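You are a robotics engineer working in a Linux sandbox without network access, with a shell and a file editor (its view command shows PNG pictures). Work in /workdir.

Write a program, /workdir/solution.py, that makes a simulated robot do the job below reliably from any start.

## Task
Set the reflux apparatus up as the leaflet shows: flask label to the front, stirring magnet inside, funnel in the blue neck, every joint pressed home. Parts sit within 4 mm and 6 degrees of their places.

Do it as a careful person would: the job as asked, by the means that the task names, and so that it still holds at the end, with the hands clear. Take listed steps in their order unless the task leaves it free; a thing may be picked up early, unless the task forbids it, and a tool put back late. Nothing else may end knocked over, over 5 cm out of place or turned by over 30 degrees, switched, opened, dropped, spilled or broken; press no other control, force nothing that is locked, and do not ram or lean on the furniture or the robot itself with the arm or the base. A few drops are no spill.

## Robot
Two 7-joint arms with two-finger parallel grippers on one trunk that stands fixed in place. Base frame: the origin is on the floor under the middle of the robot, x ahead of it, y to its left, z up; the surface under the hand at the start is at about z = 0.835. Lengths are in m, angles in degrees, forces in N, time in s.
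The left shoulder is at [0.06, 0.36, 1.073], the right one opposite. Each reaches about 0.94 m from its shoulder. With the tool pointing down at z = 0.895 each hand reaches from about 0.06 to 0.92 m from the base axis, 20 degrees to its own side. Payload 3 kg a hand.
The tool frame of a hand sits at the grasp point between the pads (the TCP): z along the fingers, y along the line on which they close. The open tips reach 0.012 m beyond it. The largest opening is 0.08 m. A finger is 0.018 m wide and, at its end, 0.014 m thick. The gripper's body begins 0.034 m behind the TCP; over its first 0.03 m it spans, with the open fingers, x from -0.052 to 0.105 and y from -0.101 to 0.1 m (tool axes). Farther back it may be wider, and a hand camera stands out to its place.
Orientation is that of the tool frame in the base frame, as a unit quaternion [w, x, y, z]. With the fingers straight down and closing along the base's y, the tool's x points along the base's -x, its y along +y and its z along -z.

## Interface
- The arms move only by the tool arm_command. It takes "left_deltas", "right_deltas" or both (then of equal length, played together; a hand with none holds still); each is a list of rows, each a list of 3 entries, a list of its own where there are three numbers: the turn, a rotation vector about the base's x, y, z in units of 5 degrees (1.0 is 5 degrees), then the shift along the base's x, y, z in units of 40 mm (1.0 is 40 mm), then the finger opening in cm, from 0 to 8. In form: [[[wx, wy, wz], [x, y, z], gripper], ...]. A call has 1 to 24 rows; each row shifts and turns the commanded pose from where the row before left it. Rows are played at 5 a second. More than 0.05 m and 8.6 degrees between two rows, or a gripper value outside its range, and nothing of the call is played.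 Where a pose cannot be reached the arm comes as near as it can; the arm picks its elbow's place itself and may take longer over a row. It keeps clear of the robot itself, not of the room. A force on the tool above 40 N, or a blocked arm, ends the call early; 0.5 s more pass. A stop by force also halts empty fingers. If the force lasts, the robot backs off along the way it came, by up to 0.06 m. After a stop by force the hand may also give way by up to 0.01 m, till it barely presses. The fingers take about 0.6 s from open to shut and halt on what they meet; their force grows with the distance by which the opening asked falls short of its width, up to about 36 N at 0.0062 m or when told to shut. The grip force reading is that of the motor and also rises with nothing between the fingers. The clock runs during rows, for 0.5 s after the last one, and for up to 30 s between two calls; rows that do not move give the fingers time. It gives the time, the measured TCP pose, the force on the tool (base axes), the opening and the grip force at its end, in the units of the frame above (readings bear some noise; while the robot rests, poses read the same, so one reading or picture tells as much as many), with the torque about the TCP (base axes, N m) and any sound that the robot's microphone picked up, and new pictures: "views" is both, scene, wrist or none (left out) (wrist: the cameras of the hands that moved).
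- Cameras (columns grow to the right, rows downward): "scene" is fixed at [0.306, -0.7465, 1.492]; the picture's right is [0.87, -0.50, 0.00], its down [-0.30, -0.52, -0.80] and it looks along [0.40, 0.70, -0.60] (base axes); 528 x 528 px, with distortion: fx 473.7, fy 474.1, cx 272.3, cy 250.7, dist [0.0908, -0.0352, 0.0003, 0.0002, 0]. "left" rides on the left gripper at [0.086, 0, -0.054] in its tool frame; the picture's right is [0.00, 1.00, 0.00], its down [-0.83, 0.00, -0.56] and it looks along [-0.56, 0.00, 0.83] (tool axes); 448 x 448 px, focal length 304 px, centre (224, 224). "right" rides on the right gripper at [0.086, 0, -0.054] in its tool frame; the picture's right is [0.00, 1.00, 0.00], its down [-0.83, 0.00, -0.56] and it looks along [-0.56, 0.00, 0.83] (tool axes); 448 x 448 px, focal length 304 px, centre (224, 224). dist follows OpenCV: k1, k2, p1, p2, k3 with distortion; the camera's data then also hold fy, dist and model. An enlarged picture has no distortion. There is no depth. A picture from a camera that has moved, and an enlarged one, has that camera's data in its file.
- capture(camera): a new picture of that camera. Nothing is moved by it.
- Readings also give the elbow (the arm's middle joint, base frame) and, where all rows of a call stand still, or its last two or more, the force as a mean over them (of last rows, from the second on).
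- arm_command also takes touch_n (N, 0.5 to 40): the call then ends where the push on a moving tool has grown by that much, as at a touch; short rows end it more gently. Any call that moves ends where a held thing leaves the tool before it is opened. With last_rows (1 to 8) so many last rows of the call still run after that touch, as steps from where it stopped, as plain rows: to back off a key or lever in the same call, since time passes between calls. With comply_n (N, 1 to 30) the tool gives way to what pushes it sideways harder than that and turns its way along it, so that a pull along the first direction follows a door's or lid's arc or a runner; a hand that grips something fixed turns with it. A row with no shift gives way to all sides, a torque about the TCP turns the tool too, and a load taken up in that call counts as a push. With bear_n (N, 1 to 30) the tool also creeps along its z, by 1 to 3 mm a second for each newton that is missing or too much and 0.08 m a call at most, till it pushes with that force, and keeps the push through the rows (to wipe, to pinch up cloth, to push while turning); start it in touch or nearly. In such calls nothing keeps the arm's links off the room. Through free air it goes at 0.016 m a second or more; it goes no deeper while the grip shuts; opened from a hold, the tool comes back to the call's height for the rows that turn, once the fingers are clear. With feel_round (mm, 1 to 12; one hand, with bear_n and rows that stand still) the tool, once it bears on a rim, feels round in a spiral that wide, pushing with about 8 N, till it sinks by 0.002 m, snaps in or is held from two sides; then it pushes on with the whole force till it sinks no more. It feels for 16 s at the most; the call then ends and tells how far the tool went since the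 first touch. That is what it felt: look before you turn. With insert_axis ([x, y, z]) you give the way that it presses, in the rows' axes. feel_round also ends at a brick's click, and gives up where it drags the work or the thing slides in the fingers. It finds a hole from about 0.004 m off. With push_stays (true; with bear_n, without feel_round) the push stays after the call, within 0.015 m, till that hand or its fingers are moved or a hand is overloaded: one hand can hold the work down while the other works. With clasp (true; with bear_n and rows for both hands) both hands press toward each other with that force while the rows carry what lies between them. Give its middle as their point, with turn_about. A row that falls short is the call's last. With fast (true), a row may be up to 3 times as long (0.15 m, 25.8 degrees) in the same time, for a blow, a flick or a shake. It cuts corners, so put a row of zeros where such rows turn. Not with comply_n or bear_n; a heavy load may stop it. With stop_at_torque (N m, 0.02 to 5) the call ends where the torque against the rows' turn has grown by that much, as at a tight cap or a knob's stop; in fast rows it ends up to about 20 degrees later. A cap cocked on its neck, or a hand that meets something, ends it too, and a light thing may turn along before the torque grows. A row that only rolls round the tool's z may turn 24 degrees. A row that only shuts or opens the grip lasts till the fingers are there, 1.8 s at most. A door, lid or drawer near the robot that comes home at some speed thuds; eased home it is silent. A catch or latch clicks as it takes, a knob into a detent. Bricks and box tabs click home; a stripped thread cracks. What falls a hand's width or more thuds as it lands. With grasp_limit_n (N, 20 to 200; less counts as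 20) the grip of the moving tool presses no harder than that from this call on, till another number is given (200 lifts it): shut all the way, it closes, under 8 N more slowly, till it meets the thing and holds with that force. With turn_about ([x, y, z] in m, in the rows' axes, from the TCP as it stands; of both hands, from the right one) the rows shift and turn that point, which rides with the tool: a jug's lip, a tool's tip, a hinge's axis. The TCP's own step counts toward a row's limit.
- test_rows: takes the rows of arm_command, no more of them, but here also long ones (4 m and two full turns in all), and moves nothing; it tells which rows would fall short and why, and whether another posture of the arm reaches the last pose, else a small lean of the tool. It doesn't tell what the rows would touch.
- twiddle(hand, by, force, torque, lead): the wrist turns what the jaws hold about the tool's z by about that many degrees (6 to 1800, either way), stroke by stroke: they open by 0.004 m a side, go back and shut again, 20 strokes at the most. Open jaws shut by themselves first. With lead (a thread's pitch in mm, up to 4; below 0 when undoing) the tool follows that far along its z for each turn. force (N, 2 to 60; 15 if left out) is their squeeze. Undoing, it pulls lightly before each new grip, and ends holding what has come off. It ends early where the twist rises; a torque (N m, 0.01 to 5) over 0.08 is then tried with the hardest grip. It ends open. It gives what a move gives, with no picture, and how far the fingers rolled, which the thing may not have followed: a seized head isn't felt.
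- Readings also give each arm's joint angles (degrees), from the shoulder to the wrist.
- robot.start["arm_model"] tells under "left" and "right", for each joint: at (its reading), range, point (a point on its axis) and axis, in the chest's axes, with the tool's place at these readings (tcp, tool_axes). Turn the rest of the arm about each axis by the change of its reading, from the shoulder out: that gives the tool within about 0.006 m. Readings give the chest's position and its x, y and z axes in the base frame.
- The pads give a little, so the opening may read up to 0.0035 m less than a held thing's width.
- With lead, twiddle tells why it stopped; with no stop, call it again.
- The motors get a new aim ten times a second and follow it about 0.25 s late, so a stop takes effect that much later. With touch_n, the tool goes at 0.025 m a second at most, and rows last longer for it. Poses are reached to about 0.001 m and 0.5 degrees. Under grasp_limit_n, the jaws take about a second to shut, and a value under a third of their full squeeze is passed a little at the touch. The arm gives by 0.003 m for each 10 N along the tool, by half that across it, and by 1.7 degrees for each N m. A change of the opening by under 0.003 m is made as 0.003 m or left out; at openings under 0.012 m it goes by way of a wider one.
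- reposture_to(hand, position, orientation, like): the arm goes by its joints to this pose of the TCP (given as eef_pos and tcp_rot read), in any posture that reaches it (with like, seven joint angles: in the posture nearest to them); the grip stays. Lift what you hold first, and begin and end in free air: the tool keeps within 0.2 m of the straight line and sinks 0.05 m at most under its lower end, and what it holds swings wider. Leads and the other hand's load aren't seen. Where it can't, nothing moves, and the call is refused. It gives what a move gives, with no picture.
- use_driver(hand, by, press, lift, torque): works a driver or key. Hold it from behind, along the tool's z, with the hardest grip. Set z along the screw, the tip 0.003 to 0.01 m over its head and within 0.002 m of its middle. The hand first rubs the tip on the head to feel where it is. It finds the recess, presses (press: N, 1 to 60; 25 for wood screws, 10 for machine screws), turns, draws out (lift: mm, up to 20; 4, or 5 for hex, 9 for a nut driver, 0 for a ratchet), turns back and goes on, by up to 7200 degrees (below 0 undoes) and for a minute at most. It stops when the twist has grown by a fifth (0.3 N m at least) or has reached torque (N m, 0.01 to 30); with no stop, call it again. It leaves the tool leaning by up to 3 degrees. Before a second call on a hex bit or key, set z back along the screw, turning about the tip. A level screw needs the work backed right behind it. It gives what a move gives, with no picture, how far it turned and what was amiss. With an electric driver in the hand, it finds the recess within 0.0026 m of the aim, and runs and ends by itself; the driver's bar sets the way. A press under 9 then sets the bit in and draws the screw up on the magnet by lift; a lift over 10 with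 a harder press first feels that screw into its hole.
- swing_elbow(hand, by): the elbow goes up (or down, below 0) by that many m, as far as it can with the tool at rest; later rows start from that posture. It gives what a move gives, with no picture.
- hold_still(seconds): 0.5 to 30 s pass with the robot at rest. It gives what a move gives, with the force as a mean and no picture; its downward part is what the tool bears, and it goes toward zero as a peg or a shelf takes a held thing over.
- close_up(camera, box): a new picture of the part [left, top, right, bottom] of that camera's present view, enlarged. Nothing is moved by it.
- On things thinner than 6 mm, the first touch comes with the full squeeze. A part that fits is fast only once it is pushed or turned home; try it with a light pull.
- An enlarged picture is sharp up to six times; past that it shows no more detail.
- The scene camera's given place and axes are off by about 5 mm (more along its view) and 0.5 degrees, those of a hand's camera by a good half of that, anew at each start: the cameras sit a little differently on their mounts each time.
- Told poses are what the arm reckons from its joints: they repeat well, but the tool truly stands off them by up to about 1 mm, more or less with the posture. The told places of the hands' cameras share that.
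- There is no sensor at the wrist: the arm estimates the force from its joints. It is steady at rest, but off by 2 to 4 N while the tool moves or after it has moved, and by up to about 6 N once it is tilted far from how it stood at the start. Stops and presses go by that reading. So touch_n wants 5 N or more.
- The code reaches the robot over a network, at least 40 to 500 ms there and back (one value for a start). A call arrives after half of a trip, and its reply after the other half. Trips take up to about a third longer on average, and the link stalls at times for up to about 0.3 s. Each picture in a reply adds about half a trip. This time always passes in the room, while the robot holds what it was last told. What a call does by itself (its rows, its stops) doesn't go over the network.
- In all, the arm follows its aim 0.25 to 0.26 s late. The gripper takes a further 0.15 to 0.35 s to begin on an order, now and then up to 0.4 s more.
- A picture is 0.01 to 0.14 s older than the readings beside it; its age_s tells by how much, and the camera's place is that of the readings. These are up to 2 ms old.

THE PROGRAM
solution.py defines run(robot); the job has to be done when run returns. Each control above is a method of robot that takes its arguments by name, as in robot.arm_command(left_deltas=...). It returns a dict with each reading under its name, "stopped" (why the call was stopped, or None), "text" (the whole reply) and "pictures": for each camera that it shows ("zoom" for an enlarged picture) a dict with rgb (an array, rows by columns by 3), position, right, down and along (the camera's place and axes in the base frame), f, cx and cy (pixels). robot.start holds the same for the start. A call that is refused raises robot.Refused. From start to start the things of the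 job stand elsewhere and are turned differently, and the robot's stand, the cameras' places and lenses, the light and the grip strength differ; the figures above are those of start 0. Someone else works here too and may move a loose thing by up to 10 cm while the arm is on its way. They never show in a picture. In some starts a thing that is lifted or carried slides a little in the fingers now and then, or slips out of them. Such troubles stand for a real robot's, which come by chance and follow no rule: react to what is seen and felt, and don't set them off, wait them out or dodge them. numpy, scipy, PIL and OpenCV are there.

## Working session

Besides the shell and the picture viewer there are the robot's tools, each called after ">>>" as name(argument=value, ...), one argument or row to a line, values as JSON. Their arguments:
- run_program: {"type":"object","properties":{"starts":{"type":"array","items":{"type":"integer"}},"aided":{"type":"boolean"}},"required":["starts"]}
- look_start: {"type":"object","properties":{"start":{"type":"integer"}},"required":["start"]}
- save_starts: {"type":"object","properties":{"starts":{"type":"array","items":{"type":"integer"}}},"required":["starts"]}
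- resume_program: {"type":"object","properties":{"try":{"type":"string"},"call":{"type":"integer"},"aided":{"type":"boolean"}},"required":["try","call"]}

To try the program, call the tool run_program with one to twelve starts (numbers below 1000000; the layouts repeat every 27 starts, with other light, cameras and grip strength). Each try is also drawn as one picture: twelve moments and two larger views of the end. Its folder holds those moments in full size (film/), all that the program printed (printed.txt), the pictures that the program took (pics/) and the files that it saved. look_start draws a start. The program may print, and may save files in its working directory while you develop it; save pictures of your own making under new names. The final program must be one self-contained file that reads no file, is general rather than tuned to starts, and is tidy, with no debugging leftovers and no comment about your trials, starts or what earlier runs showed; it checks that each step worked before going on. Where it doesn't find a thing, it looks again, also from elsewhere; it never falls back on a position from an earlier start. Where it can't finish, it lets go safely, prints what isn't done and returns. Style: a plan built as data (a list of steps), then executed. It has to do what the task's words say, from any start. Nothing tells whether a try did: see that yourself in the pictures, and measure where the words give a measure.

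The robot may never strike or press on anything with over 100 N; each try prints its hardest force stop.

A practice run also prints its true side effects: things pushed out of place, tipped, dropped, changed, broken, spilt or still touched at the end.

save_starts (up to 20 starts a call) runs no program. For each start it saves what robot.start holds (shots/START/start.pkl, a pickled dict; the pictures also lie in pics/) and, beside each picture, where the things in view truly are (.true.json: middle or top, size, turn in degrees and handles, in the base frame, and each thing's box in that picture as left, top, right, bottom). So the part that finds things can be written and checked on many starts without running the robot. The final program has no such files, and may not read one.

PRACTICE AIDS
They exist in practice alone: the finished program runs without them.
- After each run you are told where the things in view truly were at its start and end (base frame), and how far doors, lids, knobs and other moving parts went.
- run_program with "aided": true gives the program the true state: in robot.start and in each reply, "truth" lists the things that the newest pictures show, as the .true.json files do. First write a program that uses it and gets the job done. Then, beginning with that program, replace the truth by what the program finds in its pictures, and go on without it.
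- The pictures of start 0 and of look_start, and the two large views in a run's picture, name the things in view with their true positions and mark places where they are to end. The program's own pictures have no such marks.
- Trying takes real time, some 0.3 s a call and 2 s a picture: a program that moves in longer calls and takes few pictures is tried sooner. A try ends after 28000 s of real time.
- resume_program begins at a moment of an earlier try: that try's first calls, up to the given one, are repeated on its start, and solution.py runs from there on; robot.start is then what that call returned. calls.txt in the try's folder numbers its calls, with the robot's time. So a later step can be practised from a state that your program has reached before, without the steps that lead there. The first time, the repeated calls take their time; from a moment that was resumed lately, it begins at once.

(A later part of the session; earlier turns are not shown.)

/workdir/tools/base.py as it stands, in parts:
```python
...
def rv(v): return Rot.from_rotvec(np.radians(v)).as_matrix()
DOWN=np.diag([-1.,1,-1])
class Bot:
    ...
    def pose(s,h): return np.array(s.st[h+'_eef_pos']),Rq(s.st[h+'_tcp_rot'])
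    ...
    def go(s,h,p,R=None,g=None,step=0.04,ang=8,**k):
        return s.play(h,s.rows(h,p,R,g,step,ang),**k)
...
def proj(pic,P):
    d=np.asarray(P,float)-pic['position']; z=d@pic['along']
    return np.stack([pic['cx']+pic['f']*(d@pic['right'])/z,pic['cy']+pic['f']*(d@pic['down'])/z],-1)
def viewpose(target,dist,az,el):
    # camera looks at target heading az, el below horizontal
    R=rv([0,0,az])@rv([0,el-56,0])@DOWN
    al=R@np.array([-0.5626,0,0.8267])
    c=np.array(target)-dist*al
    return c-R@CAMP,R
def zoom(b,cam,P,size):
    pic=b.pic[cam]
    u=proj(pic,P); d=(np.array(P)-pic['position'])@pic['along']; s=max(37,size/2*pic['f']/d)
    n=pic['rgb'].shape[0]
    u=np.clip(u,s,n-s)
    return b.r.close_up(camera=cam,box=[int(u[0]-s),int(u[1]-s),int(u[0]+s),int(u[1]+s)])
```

View /tmp/m.png

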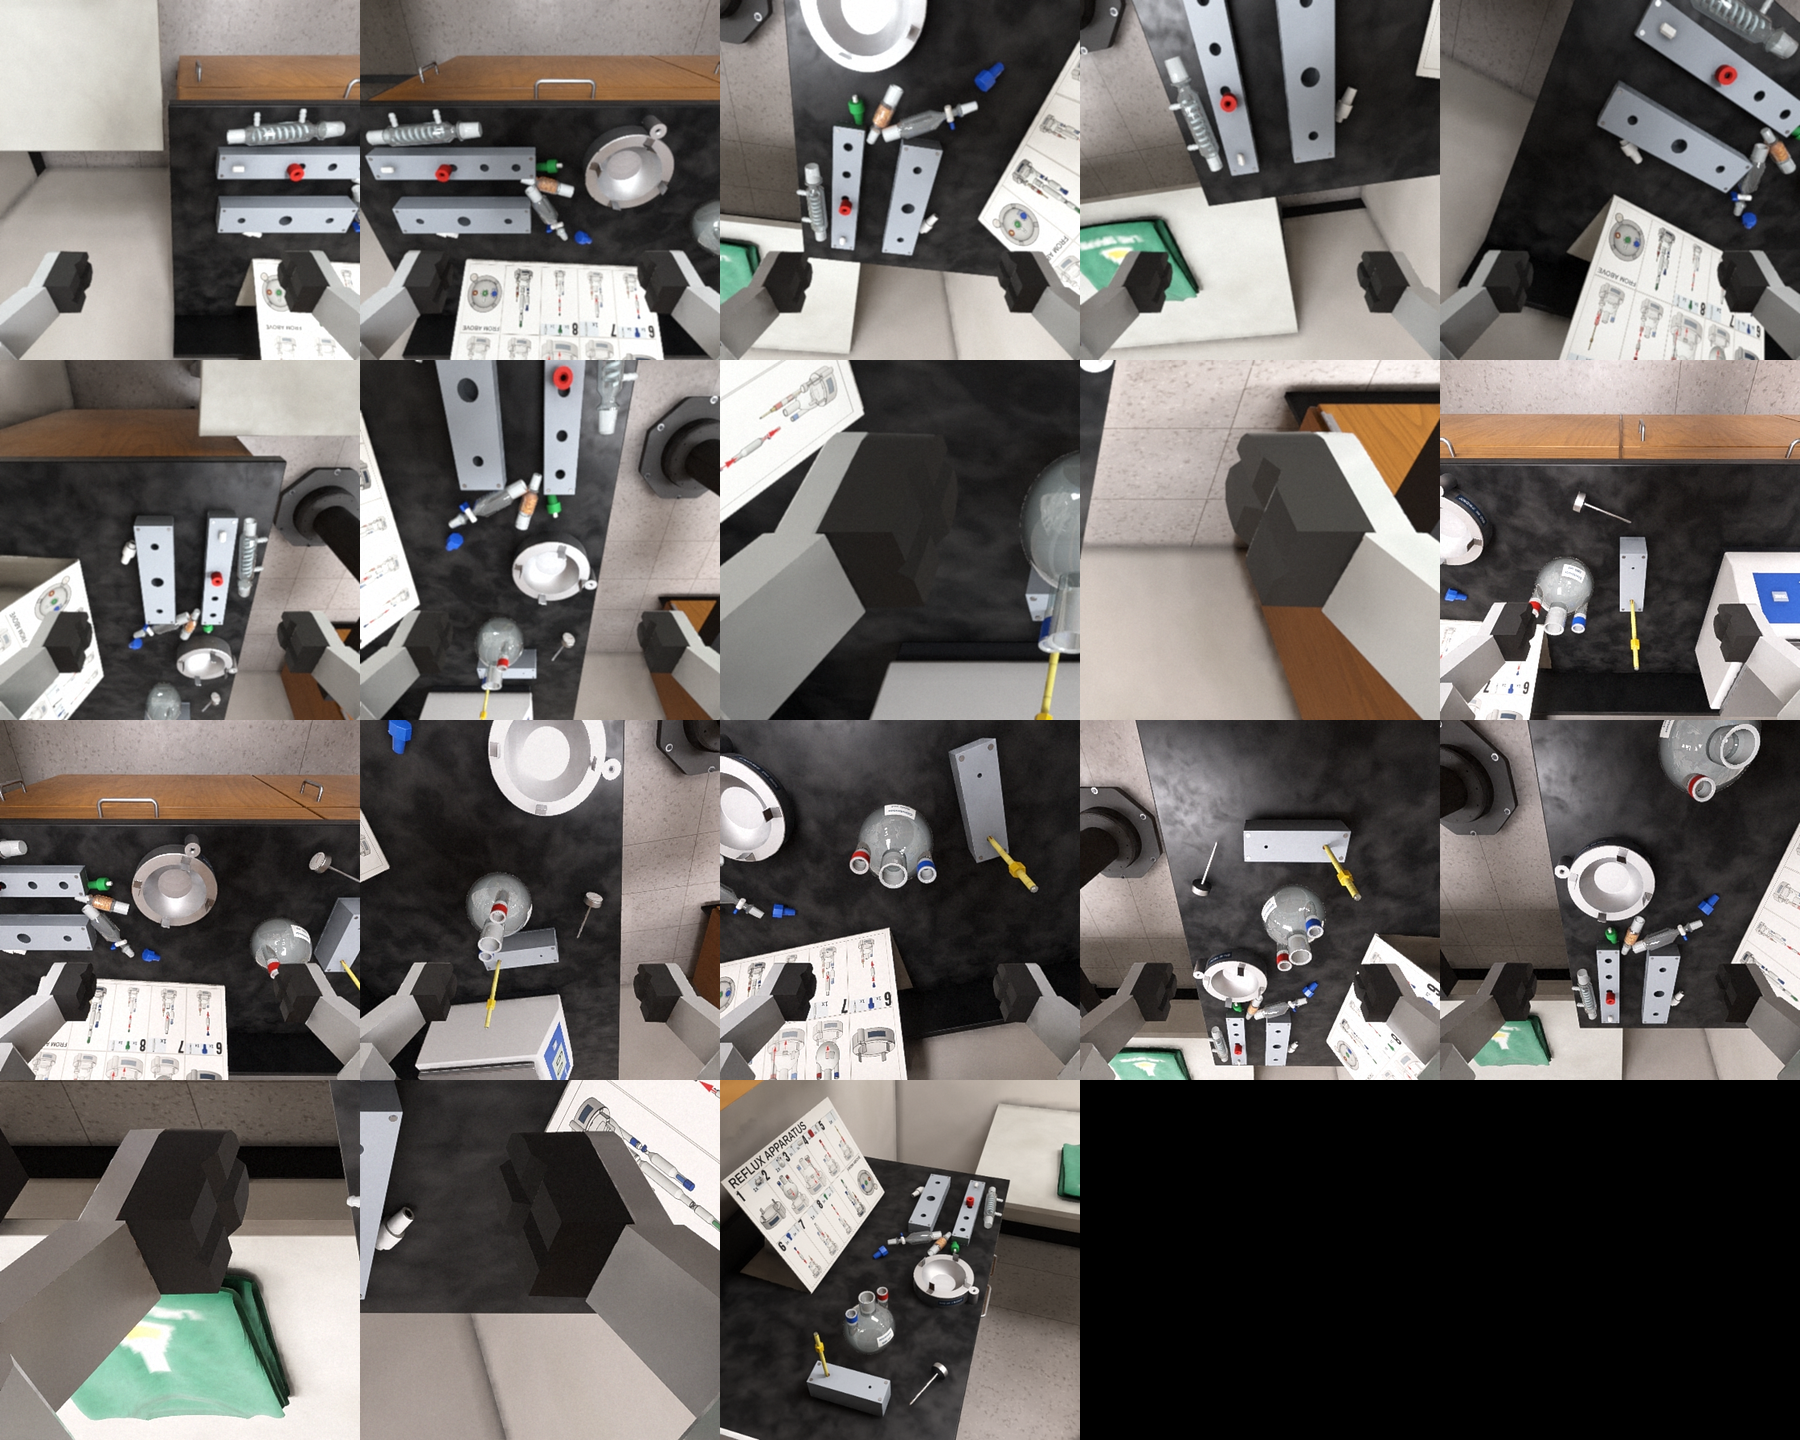

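```bash
cd /workdir; cat > tools/cal.py <<'E'
import pickle,sys,numpy as np,cv2,itertools,time
from scipy.optimize import least_squares
from scipy.spatial.transform import Rotation as Rot
np.set_printoptions(precision=3,suppress=True,linewidth=200)
def axes(v): return np.stack([v['right'],v['down'],v['along']],1)
def ortho(R):
    u,_,w=np.linalg.svd(R);return u@w
sift=cv2.SIFT_create(2500,contrastThreshold=0.01,enable_precise_upscale=True)
def feats(v):
    g=cv2.cvtColor(v['rgb'],cv2.COLOR_RGB2GRAY)
    g=(np.sqrt(g/255.)*255).astype(np.uint8)
    m=np.full(g.shape,255,np.uint8); m[290:,:130]=0; m[290:,318:]=0
    k,d=sift.detectAndCompute(g,m)
    return np.array([p.pt for p in k])+0.5,d,np.array([p.size for p in k])
def rays(v,uv): return np.c_[(uv-[v['cx'],v['cy']])/v['f'],np.ones(len(uv))]
def calib(V,perview=0):
    F=[feats(v) for v in V]; M=[]
    Rs=np.array([ortho(axes(v)) for v in V]); Cs=np.array([v['position'] for v in V])
    for i,j in itertools.combinations(range(len(V)),2):
        ms=cv2.BFMatcher().knnMatch(F[i][1],F[j][1],k=2)
        g=np.array([(a.queryIdx,a.trainIdx) for a,b in ms if a.distance<0.8*b.distance])
        if len(g)==0: continue
        a=rays(V[i],F[i][0][g[:,0]]);b=rays(V[j],F[j][0][g[:,1]])
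        A=a@Rs[i].T;B=b@Rs[j].T;n=np.cross(A,B);t=Cs[j]-Cs[i];nn=np.linalg.norm(n,axis=1)
        gap=n@t/nn; s=np.einsum('ij,ij->i',np.cross(t,B),n)/nn**2;u=np.einsum('ij,ij->i',np.cross(t,A),n)/nn**2
        ok=(abs(gap)<0.012)&(s>0.15)&(u>0.15)&(s<0.8)&(u<0.8)&(F[i][2][g[:,0]]<12)
        for k in np.where(ok)[0]: M.append((i,j,a[k],b[k],s[k],u[k]))
    I=np.array([m[0] for m in M]);J=np.array([m[1] for m in M]);a=np.array([m[2] for m in M]);b=np.array([m[3] for m in M]);s=np.array([np.hypot(m[4],m[5]) for m in M])
    H=np.array([v['cam']=='left' for v in V]).astype(int)
    def res(x):
        c=x[:12].reshape(2,6)
        R=Rs@Rot.from_rotvec(c[H,3:]*1e-3).as_matrix(); C=Cs+np.einsum('nij,nj->ni',Rs,c[H,:3]*1e-3)
        if perview: C=C+x[12:].reshape(-1,3)*1e-3
        A=np.einsum('nij,nj->ni',R[I],a);B=np.einsum('nij,nj->ni',R[J],b);n=np.cross(A,B)
        gap=np.einsum('ij,ij->i',n,C[J]-C[I])/np.linalg.norm(n,axis=1)
        return gap/s*304
    def f(x,sc):
        r=res(x)/sc; r=np.sign(r)*np.sqrt(np.log1p(r*r))*sc/0.4
        return np.r_[r,x[:12]/np.tile([3,3,3,5,5,5],2),x[12:]/max(perview,1e-9)]
    x=np.zeros(12+(3*len(V) if perview else 0))
    for sc in(3,1,0.5): o=least_squares(f,x,args=(sc,)); x=o.x
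    r=res(x); sd=np.sqrt(np.diag(np.linalg.inv(o.jac.T@o.jac)))
    print(len(M),'med',np.median(abs(r)),'inl',(abs(r)<0.7).sum(),'cross',((H[I]!=H[J])&(abs(r)<0.7)).sum());print(x[:12].reshape(2,6),'\n sd',sd[:12])
    if perview: print(x[12:].reshape(-1,3).T)
    return x
if __name__=='__main__':
  for s in (0,8,16):
    D=pickle.load(open(f'runs/005_start{s}/survey.pkl','rb')); V=[v for v in D if v['tag']=='survey']
    calib(V); calib(V,0.5)
    for v in (V[0],V[1],V[-1]):
        p,R=v['pose']; print(R.T@(v['position']-p)*1000, np.degrees(Rot.from_matrix(np.array([[0,1,0],[-.8267,0,-.5626],[-.5626,0,.8267]])@R.T@axes(v)).as_rotvec()))
E
time python3 tools/cal.py
```

```text
1149 med 0.3178421223557609 inl 861 cross 219
[[-2.161 -1.7    2.779 -5.697  0.177  2.582]
 [-0.715  1.961 -0.401 -1.154  0.381 -4.465]] 
 sd [0.269 1.189 1.724 0.597 0.573 0.392 0.251 1.202 1.742 0.637 0.537 0.355]
1149 med 0.25794222580553944 inl 883 cross 238
[[-2.633 -1.378  1.366 -7.     1.529  2.635]
 [-1.071  1.655 -1.111 -2.859  0.725 -4.292]] 
 sd [0.409 1.245 1.774 0.764 0.825 0.714 0.448 1.257 1.776 0.785 0.868 0.76 ]
[[-0.04  -0.466 -0.515  0.003  0.264  0.121 -0.305 -0.08   0.008 -0.074  0.369  0.161  0.554]
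 [-0.614  0.485  0.555 -0.07   0.457  0.184  0.424 -0.032 -0.662 -0.428 -0.185 -0.004 -0.112]
 [-0.246 -0.274 -0.127  0.191 -0.159  0.292  0.274 -0.074  0.054  0.133 -0.072  0.214 -0.209]]
[ 85.3  -1.6 -54.1] [ 0.     0.032 -0.074]
[ 85.1  -1.6 -54. ] [ 0.008  0.039 -0.035]
[ 86.449   0.045 -53.745] [ 0.113  0.068 -0.037]
1097 med 0.4328572557801597 inl 705 cross 191
[[-1.598 -1.605  1.531  0.951 -3.459  5.27 ]
 [-2.275  0.79  -2.192 -0.943 -2.927 -1.798]] 
 sd [0.207 1.204 1.751 0.488 0.457 0.332 0.282 1.226 1.755 0.742 0.573 0.431]
1097 med 0.3928796567253562 inl 722 cross 208
[[-1.834 -1.701  1.367  0.277 -2.055  4.694]
 [-2.297  0.148 -2.476 -1.916 -2.969 -2.339]] 
 sd [0.384 1.244 1.778 0.733 0.762 0.702 0.398 1.271 1.775 0.904 0.686 0.748]
[[ 0.088 -0.229 -0.222 -0.256 -0.016  0.161 -0.004 -0.345  0.153  0.002  0.265  0.182  0.22 ]
 [-0.374  0.748  0.921 -0.37  -0.019  0.685 -0.002  0.117 -0.68  -0.605  0.124  0.125 -0.67 ]
 [-0.197 -0.353 -0.768  0.014  0.408  0.206  0.63  -0.016 -0.404  0.055  0.1    0.459 -0.135]]
[ 85.903  -1.636 -53.997] [ 0.057  0.023 -0.063]
[ 85.603  -1.337 -53.997] [ 0.037 -0.003 -0.058]
[ 86.623   0.474 -53.922] [-0.01  -0.04  -0.016]
868 med 0.3969456697345952 inl 578 cross 162
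[[-1.943 -0.952 -2.034 -0.75   3.985  3.457]
 [ 1.58  -2.601 -0.998 -2.528  0.408  0.6  ]] 
 sd [0.29  1.197 1.737 0.583 0.597 0.407 0.299 1.206 1.745 0.694 0.619 0.401]
868 med 0.3117359385483358 inl 607 cross 178
[[-1.699 -1.154 -1.623  0.904  3.187  4.861]
 [ 1.29  -2.359 -0.904 -1.372  0.997  1.812]] 
 sd [0.437 1.266 1.773 0.886 0.867 0.754 0.474 1.261 1.776 0.809 0.904 0.787]
[[ 0.105  0.254  0.16   0.012  0.12  -0.186  0.492  0.107 -0.703 -0.467  0.371  0.107 -0.37 ]
 [-0.034  0.355  0.183  0.447 -0.141 -0.067  0.219  0.364 -0.403 -0.259 -0.219 -0.29  -0.156]
 [ 0.183  0.452  0.188 -0.137 -0.113 -0.218 -0.334  0.305  0.288 -0.405 -0.023 -0.247  0.061]]
[ 87.892  -0.5   -54.076] [ 0.123  0.062 -0.009]
[ 87.592  -0.7   -54.075] [ 0.143  0.079 -0.001]
[ 86.026   0.533 -53.921] [ 0.068 -0.023 -0.047]
real	0m16.155s
user	0m27.031s
sys	0m0.936s
```

```bash
cd /workdir; cat > /tmp/p.py <<'E'
import pickle
def run(robot):
    b=Bot(robot); b.pic={}; D=[]
    def keep(r,h,tag):
        pic=r['pictures'].get('zoom') or r['pictures'][h]
        o='left' if h=='right' else 'right'
        D.append(dict(pic,tag=tag,cam=h,pose=b.pose(h) if h!='scene' else None,other=b.pose(o),w=b.st.get(h+'_grip_width')))
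    def shot(h,tag):
        r=robot.arm_command(**{h+'_deltas':[[[0,0,0],[0,0,0],b.g[h]]]*2},views='wrist'); b.st=r; b.pic[h]=r['pictures'][h]; keep(r,h,tag)
    b.go('right',[0.36,-0.3,1.15],DOWN)
    for az,box in ((0,0),(90,0),(-90,0),(-180,0)):
        if az==-180: b.go('left',[0.45,0.16,1.1],rv([0,0,-30])@DOWN)
        b.go('left',[0.45,0.16,1.1],rv([0,0,az])@DOWN)
        p,R=viewpose([0.45,0.16,1.15],0.42,90,0)
        b.go('right',p,R); shot('right','hand')
        keep(zoom(b,'right',[0.45,0.16,1.17],0.27),'right','handz')
        if az in(0,90): keep(zoom(b,'right',[0.45,0.16,1.115],0.11),'right','fingz')
        print(b.pose('right')[0],p,b.st['right_joint angles'],b.st['left_joint angles'])
    b.go('left',[0.45,0.4,1.15],rv([0,0,-90])@DOWN)
    for y in(-0.35,-0.1):
      for z in(1.15,1.35):
        p,R=viewpose([1.0,y,z],0.55,0,0)
        b.go('right',p,R); shot('right','shelf')
    pickle.dump(D,open('survey.pkl','wb'))
E
cat tools/base.py /tmp/p.py > solution.py
```

```text
(no output)
```

>>> run_program(
  starts=[0],
)

```text
start 0: the program ran to its end; ended at 44 s after 29 calls; force stops 0; side effects: none; picture: runs/006_start0/film.png
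truly, at the start (base frame, m): heating block middle [0.813, -0.082, 0.864], turned -76.0 degrees; stirring magnet middle [0.625, -0.39, 0.868], turned -90.0 degrees; dial thermometer middle [0.787, 0.189, 0.852], turned 51.0 degrees; three-neck flask middle [0.619, 0.145, 0.884], turned 91.0 degrees; thermometer adaptor middle [0.652, 0.049, 0.845], turned 61.0 degrees; rubber sleeve middle [0.628, -0.342, 0.872], turned -89.0 degrees; stem thermometer middle [0.776, 0.301, 0.925], turned -90.0 degrees; dropping funnel middle [0.733, -0.21, 0.917], turned -90.0 degrees; funnel stopper middle [0.685, -0.137, 0.845], turned 171.0 degrees; coil condenser middle [0.588, -0.153, 0.848], turned -55.0 degrees; drying tube middle [0.797, -0.362, 0.847], turned -81.0 degrees; vented bung middle [0.622, 0.016, 0.845], turned 96.0 degrees
truly, at the end (base frame, m): heating block middle [0.813, -0.082, 0.864], turned -76.0 degrees; stirring magnet middle [0.625, -0.39, 0.868], turned -90.0 degrees; dial thermometer middle [0.787, 0.189, 0.852], turned 51.0 degrees; three-neck flask middle [0.619, 0.145, 0.884], turned 91.0 degrees; thermometer adaptor middle [0.652, 0.049, 0.845], turned 61.0 degrees; rubber sleeve middle [0.628, -0.342, 0.872], turned -89.0 degrees; stem thermometer middle [0.776, 0.301, 0.925], turned -90.0 degrees; dropping funnel middle [0.733, -0.21, 0.917], turned -90.0 degrees; funnel stopper middle [0.685, -0.137, 0.845], turned 171.0 degrees; coil condenser middle [0.588, -0.153, 0.848], turned -55.0 degrees; drying tube middle [0.797, -0.362, 0.847], turned -81.0 degrees; vented bung middle [0.622, 0.016, 0.845], turned 96.0 degrees; bench balance tare key middle [0.703, 0.521, 0.939], slid to -0.0 (shut 0.0, open 0.002)
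truly, parts that move: bench balance tare key slides from 0 (shut) to 2 (open) mm: -0 at the start, -0 to -0 on the way, -0 at the end
[ 0.4502 -0.1675  1.1885] [ 0.45       -0.16712764  1.18936547] [67.0, -48.1, -47.9, 144.9, 22.6, 48.0, -79.2] [11.6, -20.9, 14.2, 135.6, 5.6, 64.8, 22.6]
[ 0.4492 -0.1671  1.1897] [ 0.45       -0.16712764  1.18936547] [66.9, -48.3, -47.6, 145.0, 22.6, 48.0, -79.0] [-2.2, -22.7, 26.8, 135.4, 11.0, 65.6, 108.0]
[ 0.4507 -0.1667  1.1896] [ 0.45       -0.16712764  1.18936547] [67.1, -48.0, -47.8, 144.8, 22.7, 48.0, -79.1] [24.6, -20.1, 2.3, 135.5, 0.9, 64.7, -63.5]
[ 0.45   -0.1676  1.1888] [ 0.45       -0.16712764  1.18936547] [67.3, -48.1, -48.2, 144.7, 22.5, 48.5, -79.5] [37.2, -20.5, -9.3, 135.7, -3.5, 64.5, -150.4]
```

```bash
cd /workdir; python3 - <<'E'
import pickle,numpy as np
from PIL import Image
D=pickle.load(open('runs/006_start0/survey.pkl','rb'))
D=[v for v in D if v['tag']!='hand']
m=Image.new('RGB',(448*4,448*3))
for k,v in enumerate(D): m.paste(Image.fromarray(v['rgb']).rotate(180),(k%4*448,k//4*448))
m.save('/tmp/m.png')
E
```

```text
(no output)
```

View /tmp/m.png

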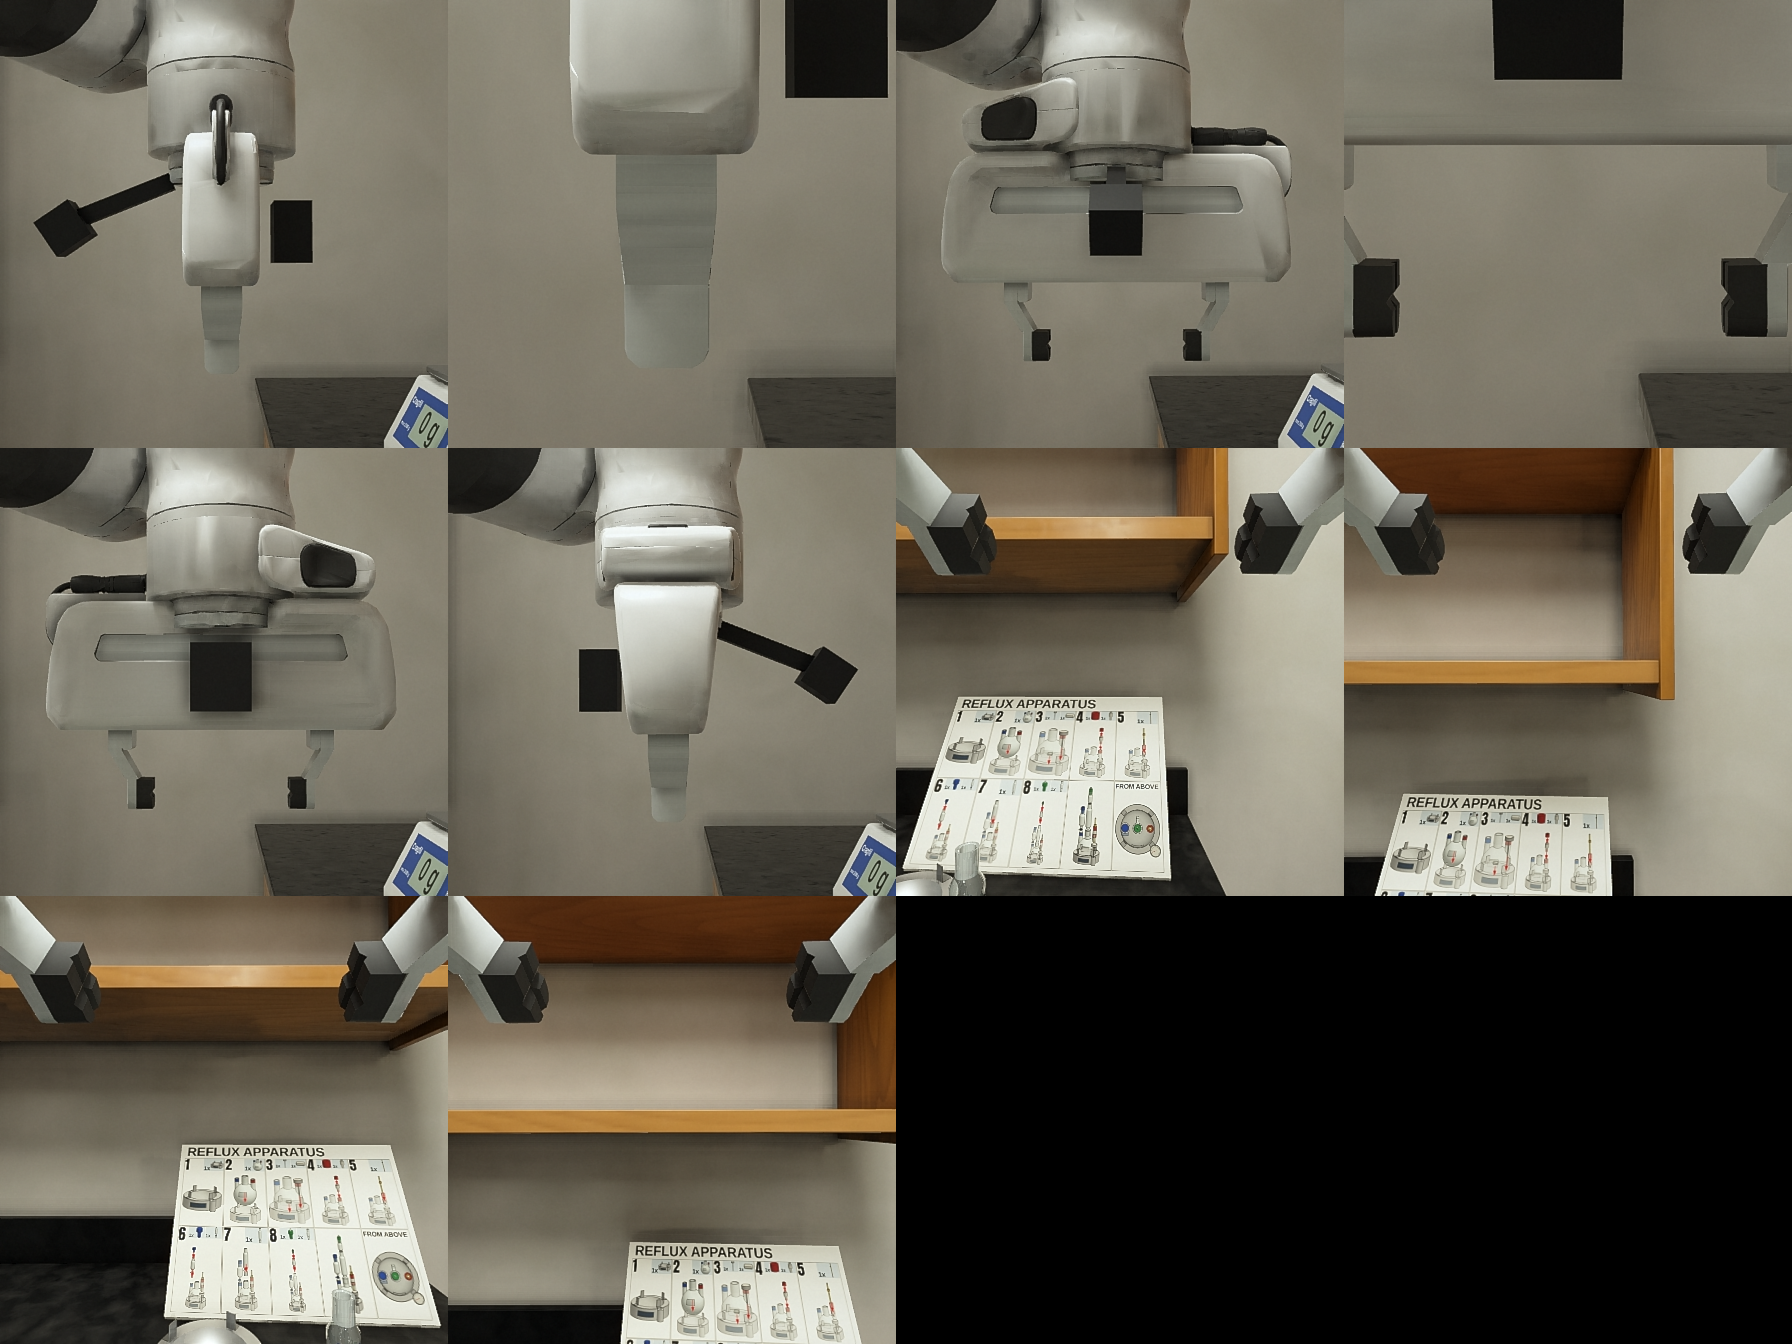

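```bash
cd /workdir; cat > /tmp/p.py <<'E'
import pickle
def run(robot):
    b=Bot(robot); b.pic={}; D=[]; seen={}
    def keep(r,h,tag):
        pic=r['pictures'].get('zoom') or r['pictures'][h]
        D.append(dict(pic,tag=tag,cam=h,pose=b.pose(h) if h!='scene' else None,q=b.st.get(h+'_joint angles'),w=b.st.get(h+'_grip_width'),truth=r.get('truth')))
    keep(robot.start,'scene','start')
    for h,sg in(('right',-1),('left',1)):
        o='left' if h=='right' else 'right'
        b.go(o,[0.40,-sg*0.42,1.2],DOWN)
        P={'right':[(0.56,-0.50,0), (0.56,-0.22,0), (0.69,-0.10,-90), (0.70,-0.36,-90), (0.70,-0.40,0), (0.70,-0.58,90), (0.70,-0.30,90), (0.69,-0.12,20)],
           'left':[(0.56,0.27,0), (0.56,0.0,0), (0.69,0.08,90), (0.70,0.22,0), (0.70,0.36,-90), (0.69,0.10,-90)]}[h]
        for x,y,az in P:
            r=b.go(h,[x,y,1.14],rv([0,0,az])@DOWN)
            r=robot.arm_command(**{h+'_deltas':[[[0,0,0],[0,0,0],8]]},views='wrist'); b.st=r; b.pic[h]=r['pictures'][h]
            keep(r,h,'survey')
            for t in r['truth']:
                if 'size' not in t or max(t['size'])>0.2: continue
                u=proj(b.pic[h],t['centre']); n=seen.setdefault(t['name'],[])
                if 60<u[0]<388 and 30<u[1]<290 and az not in n and len(n)<3:
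                    n.append(az); keep(zoom(b,h,t['centre'],max(t['size'])*1.15+0.02),h,t['name'])
        for box in([10,290,160,440],[288,290,438,440]):
            keep(robot.close_up(camera=h,box=box),h,'finger')
        b.st=robot.arm_command(**{h+'_deltas':[[[0,0,0],[0,0,0],2]]*6})
        for box in([80,290,230,440],[218,290,368,440]):
            keep(robot.close_up(camera=h,box=box),h,'finger')
    b.go('left',[0.4,0.42,1.2],DOWN)
    keep(robot.capture(camera='scene'),'scene','clear')
    pickle.dump(D,open('survey.pkl','wb'))
E
cat tools/base.py /tmp/p.py > solution.py; df -h /workdir | tail -1
```

```text
/dev/vda        252G  1.5G   80G   2% /
```

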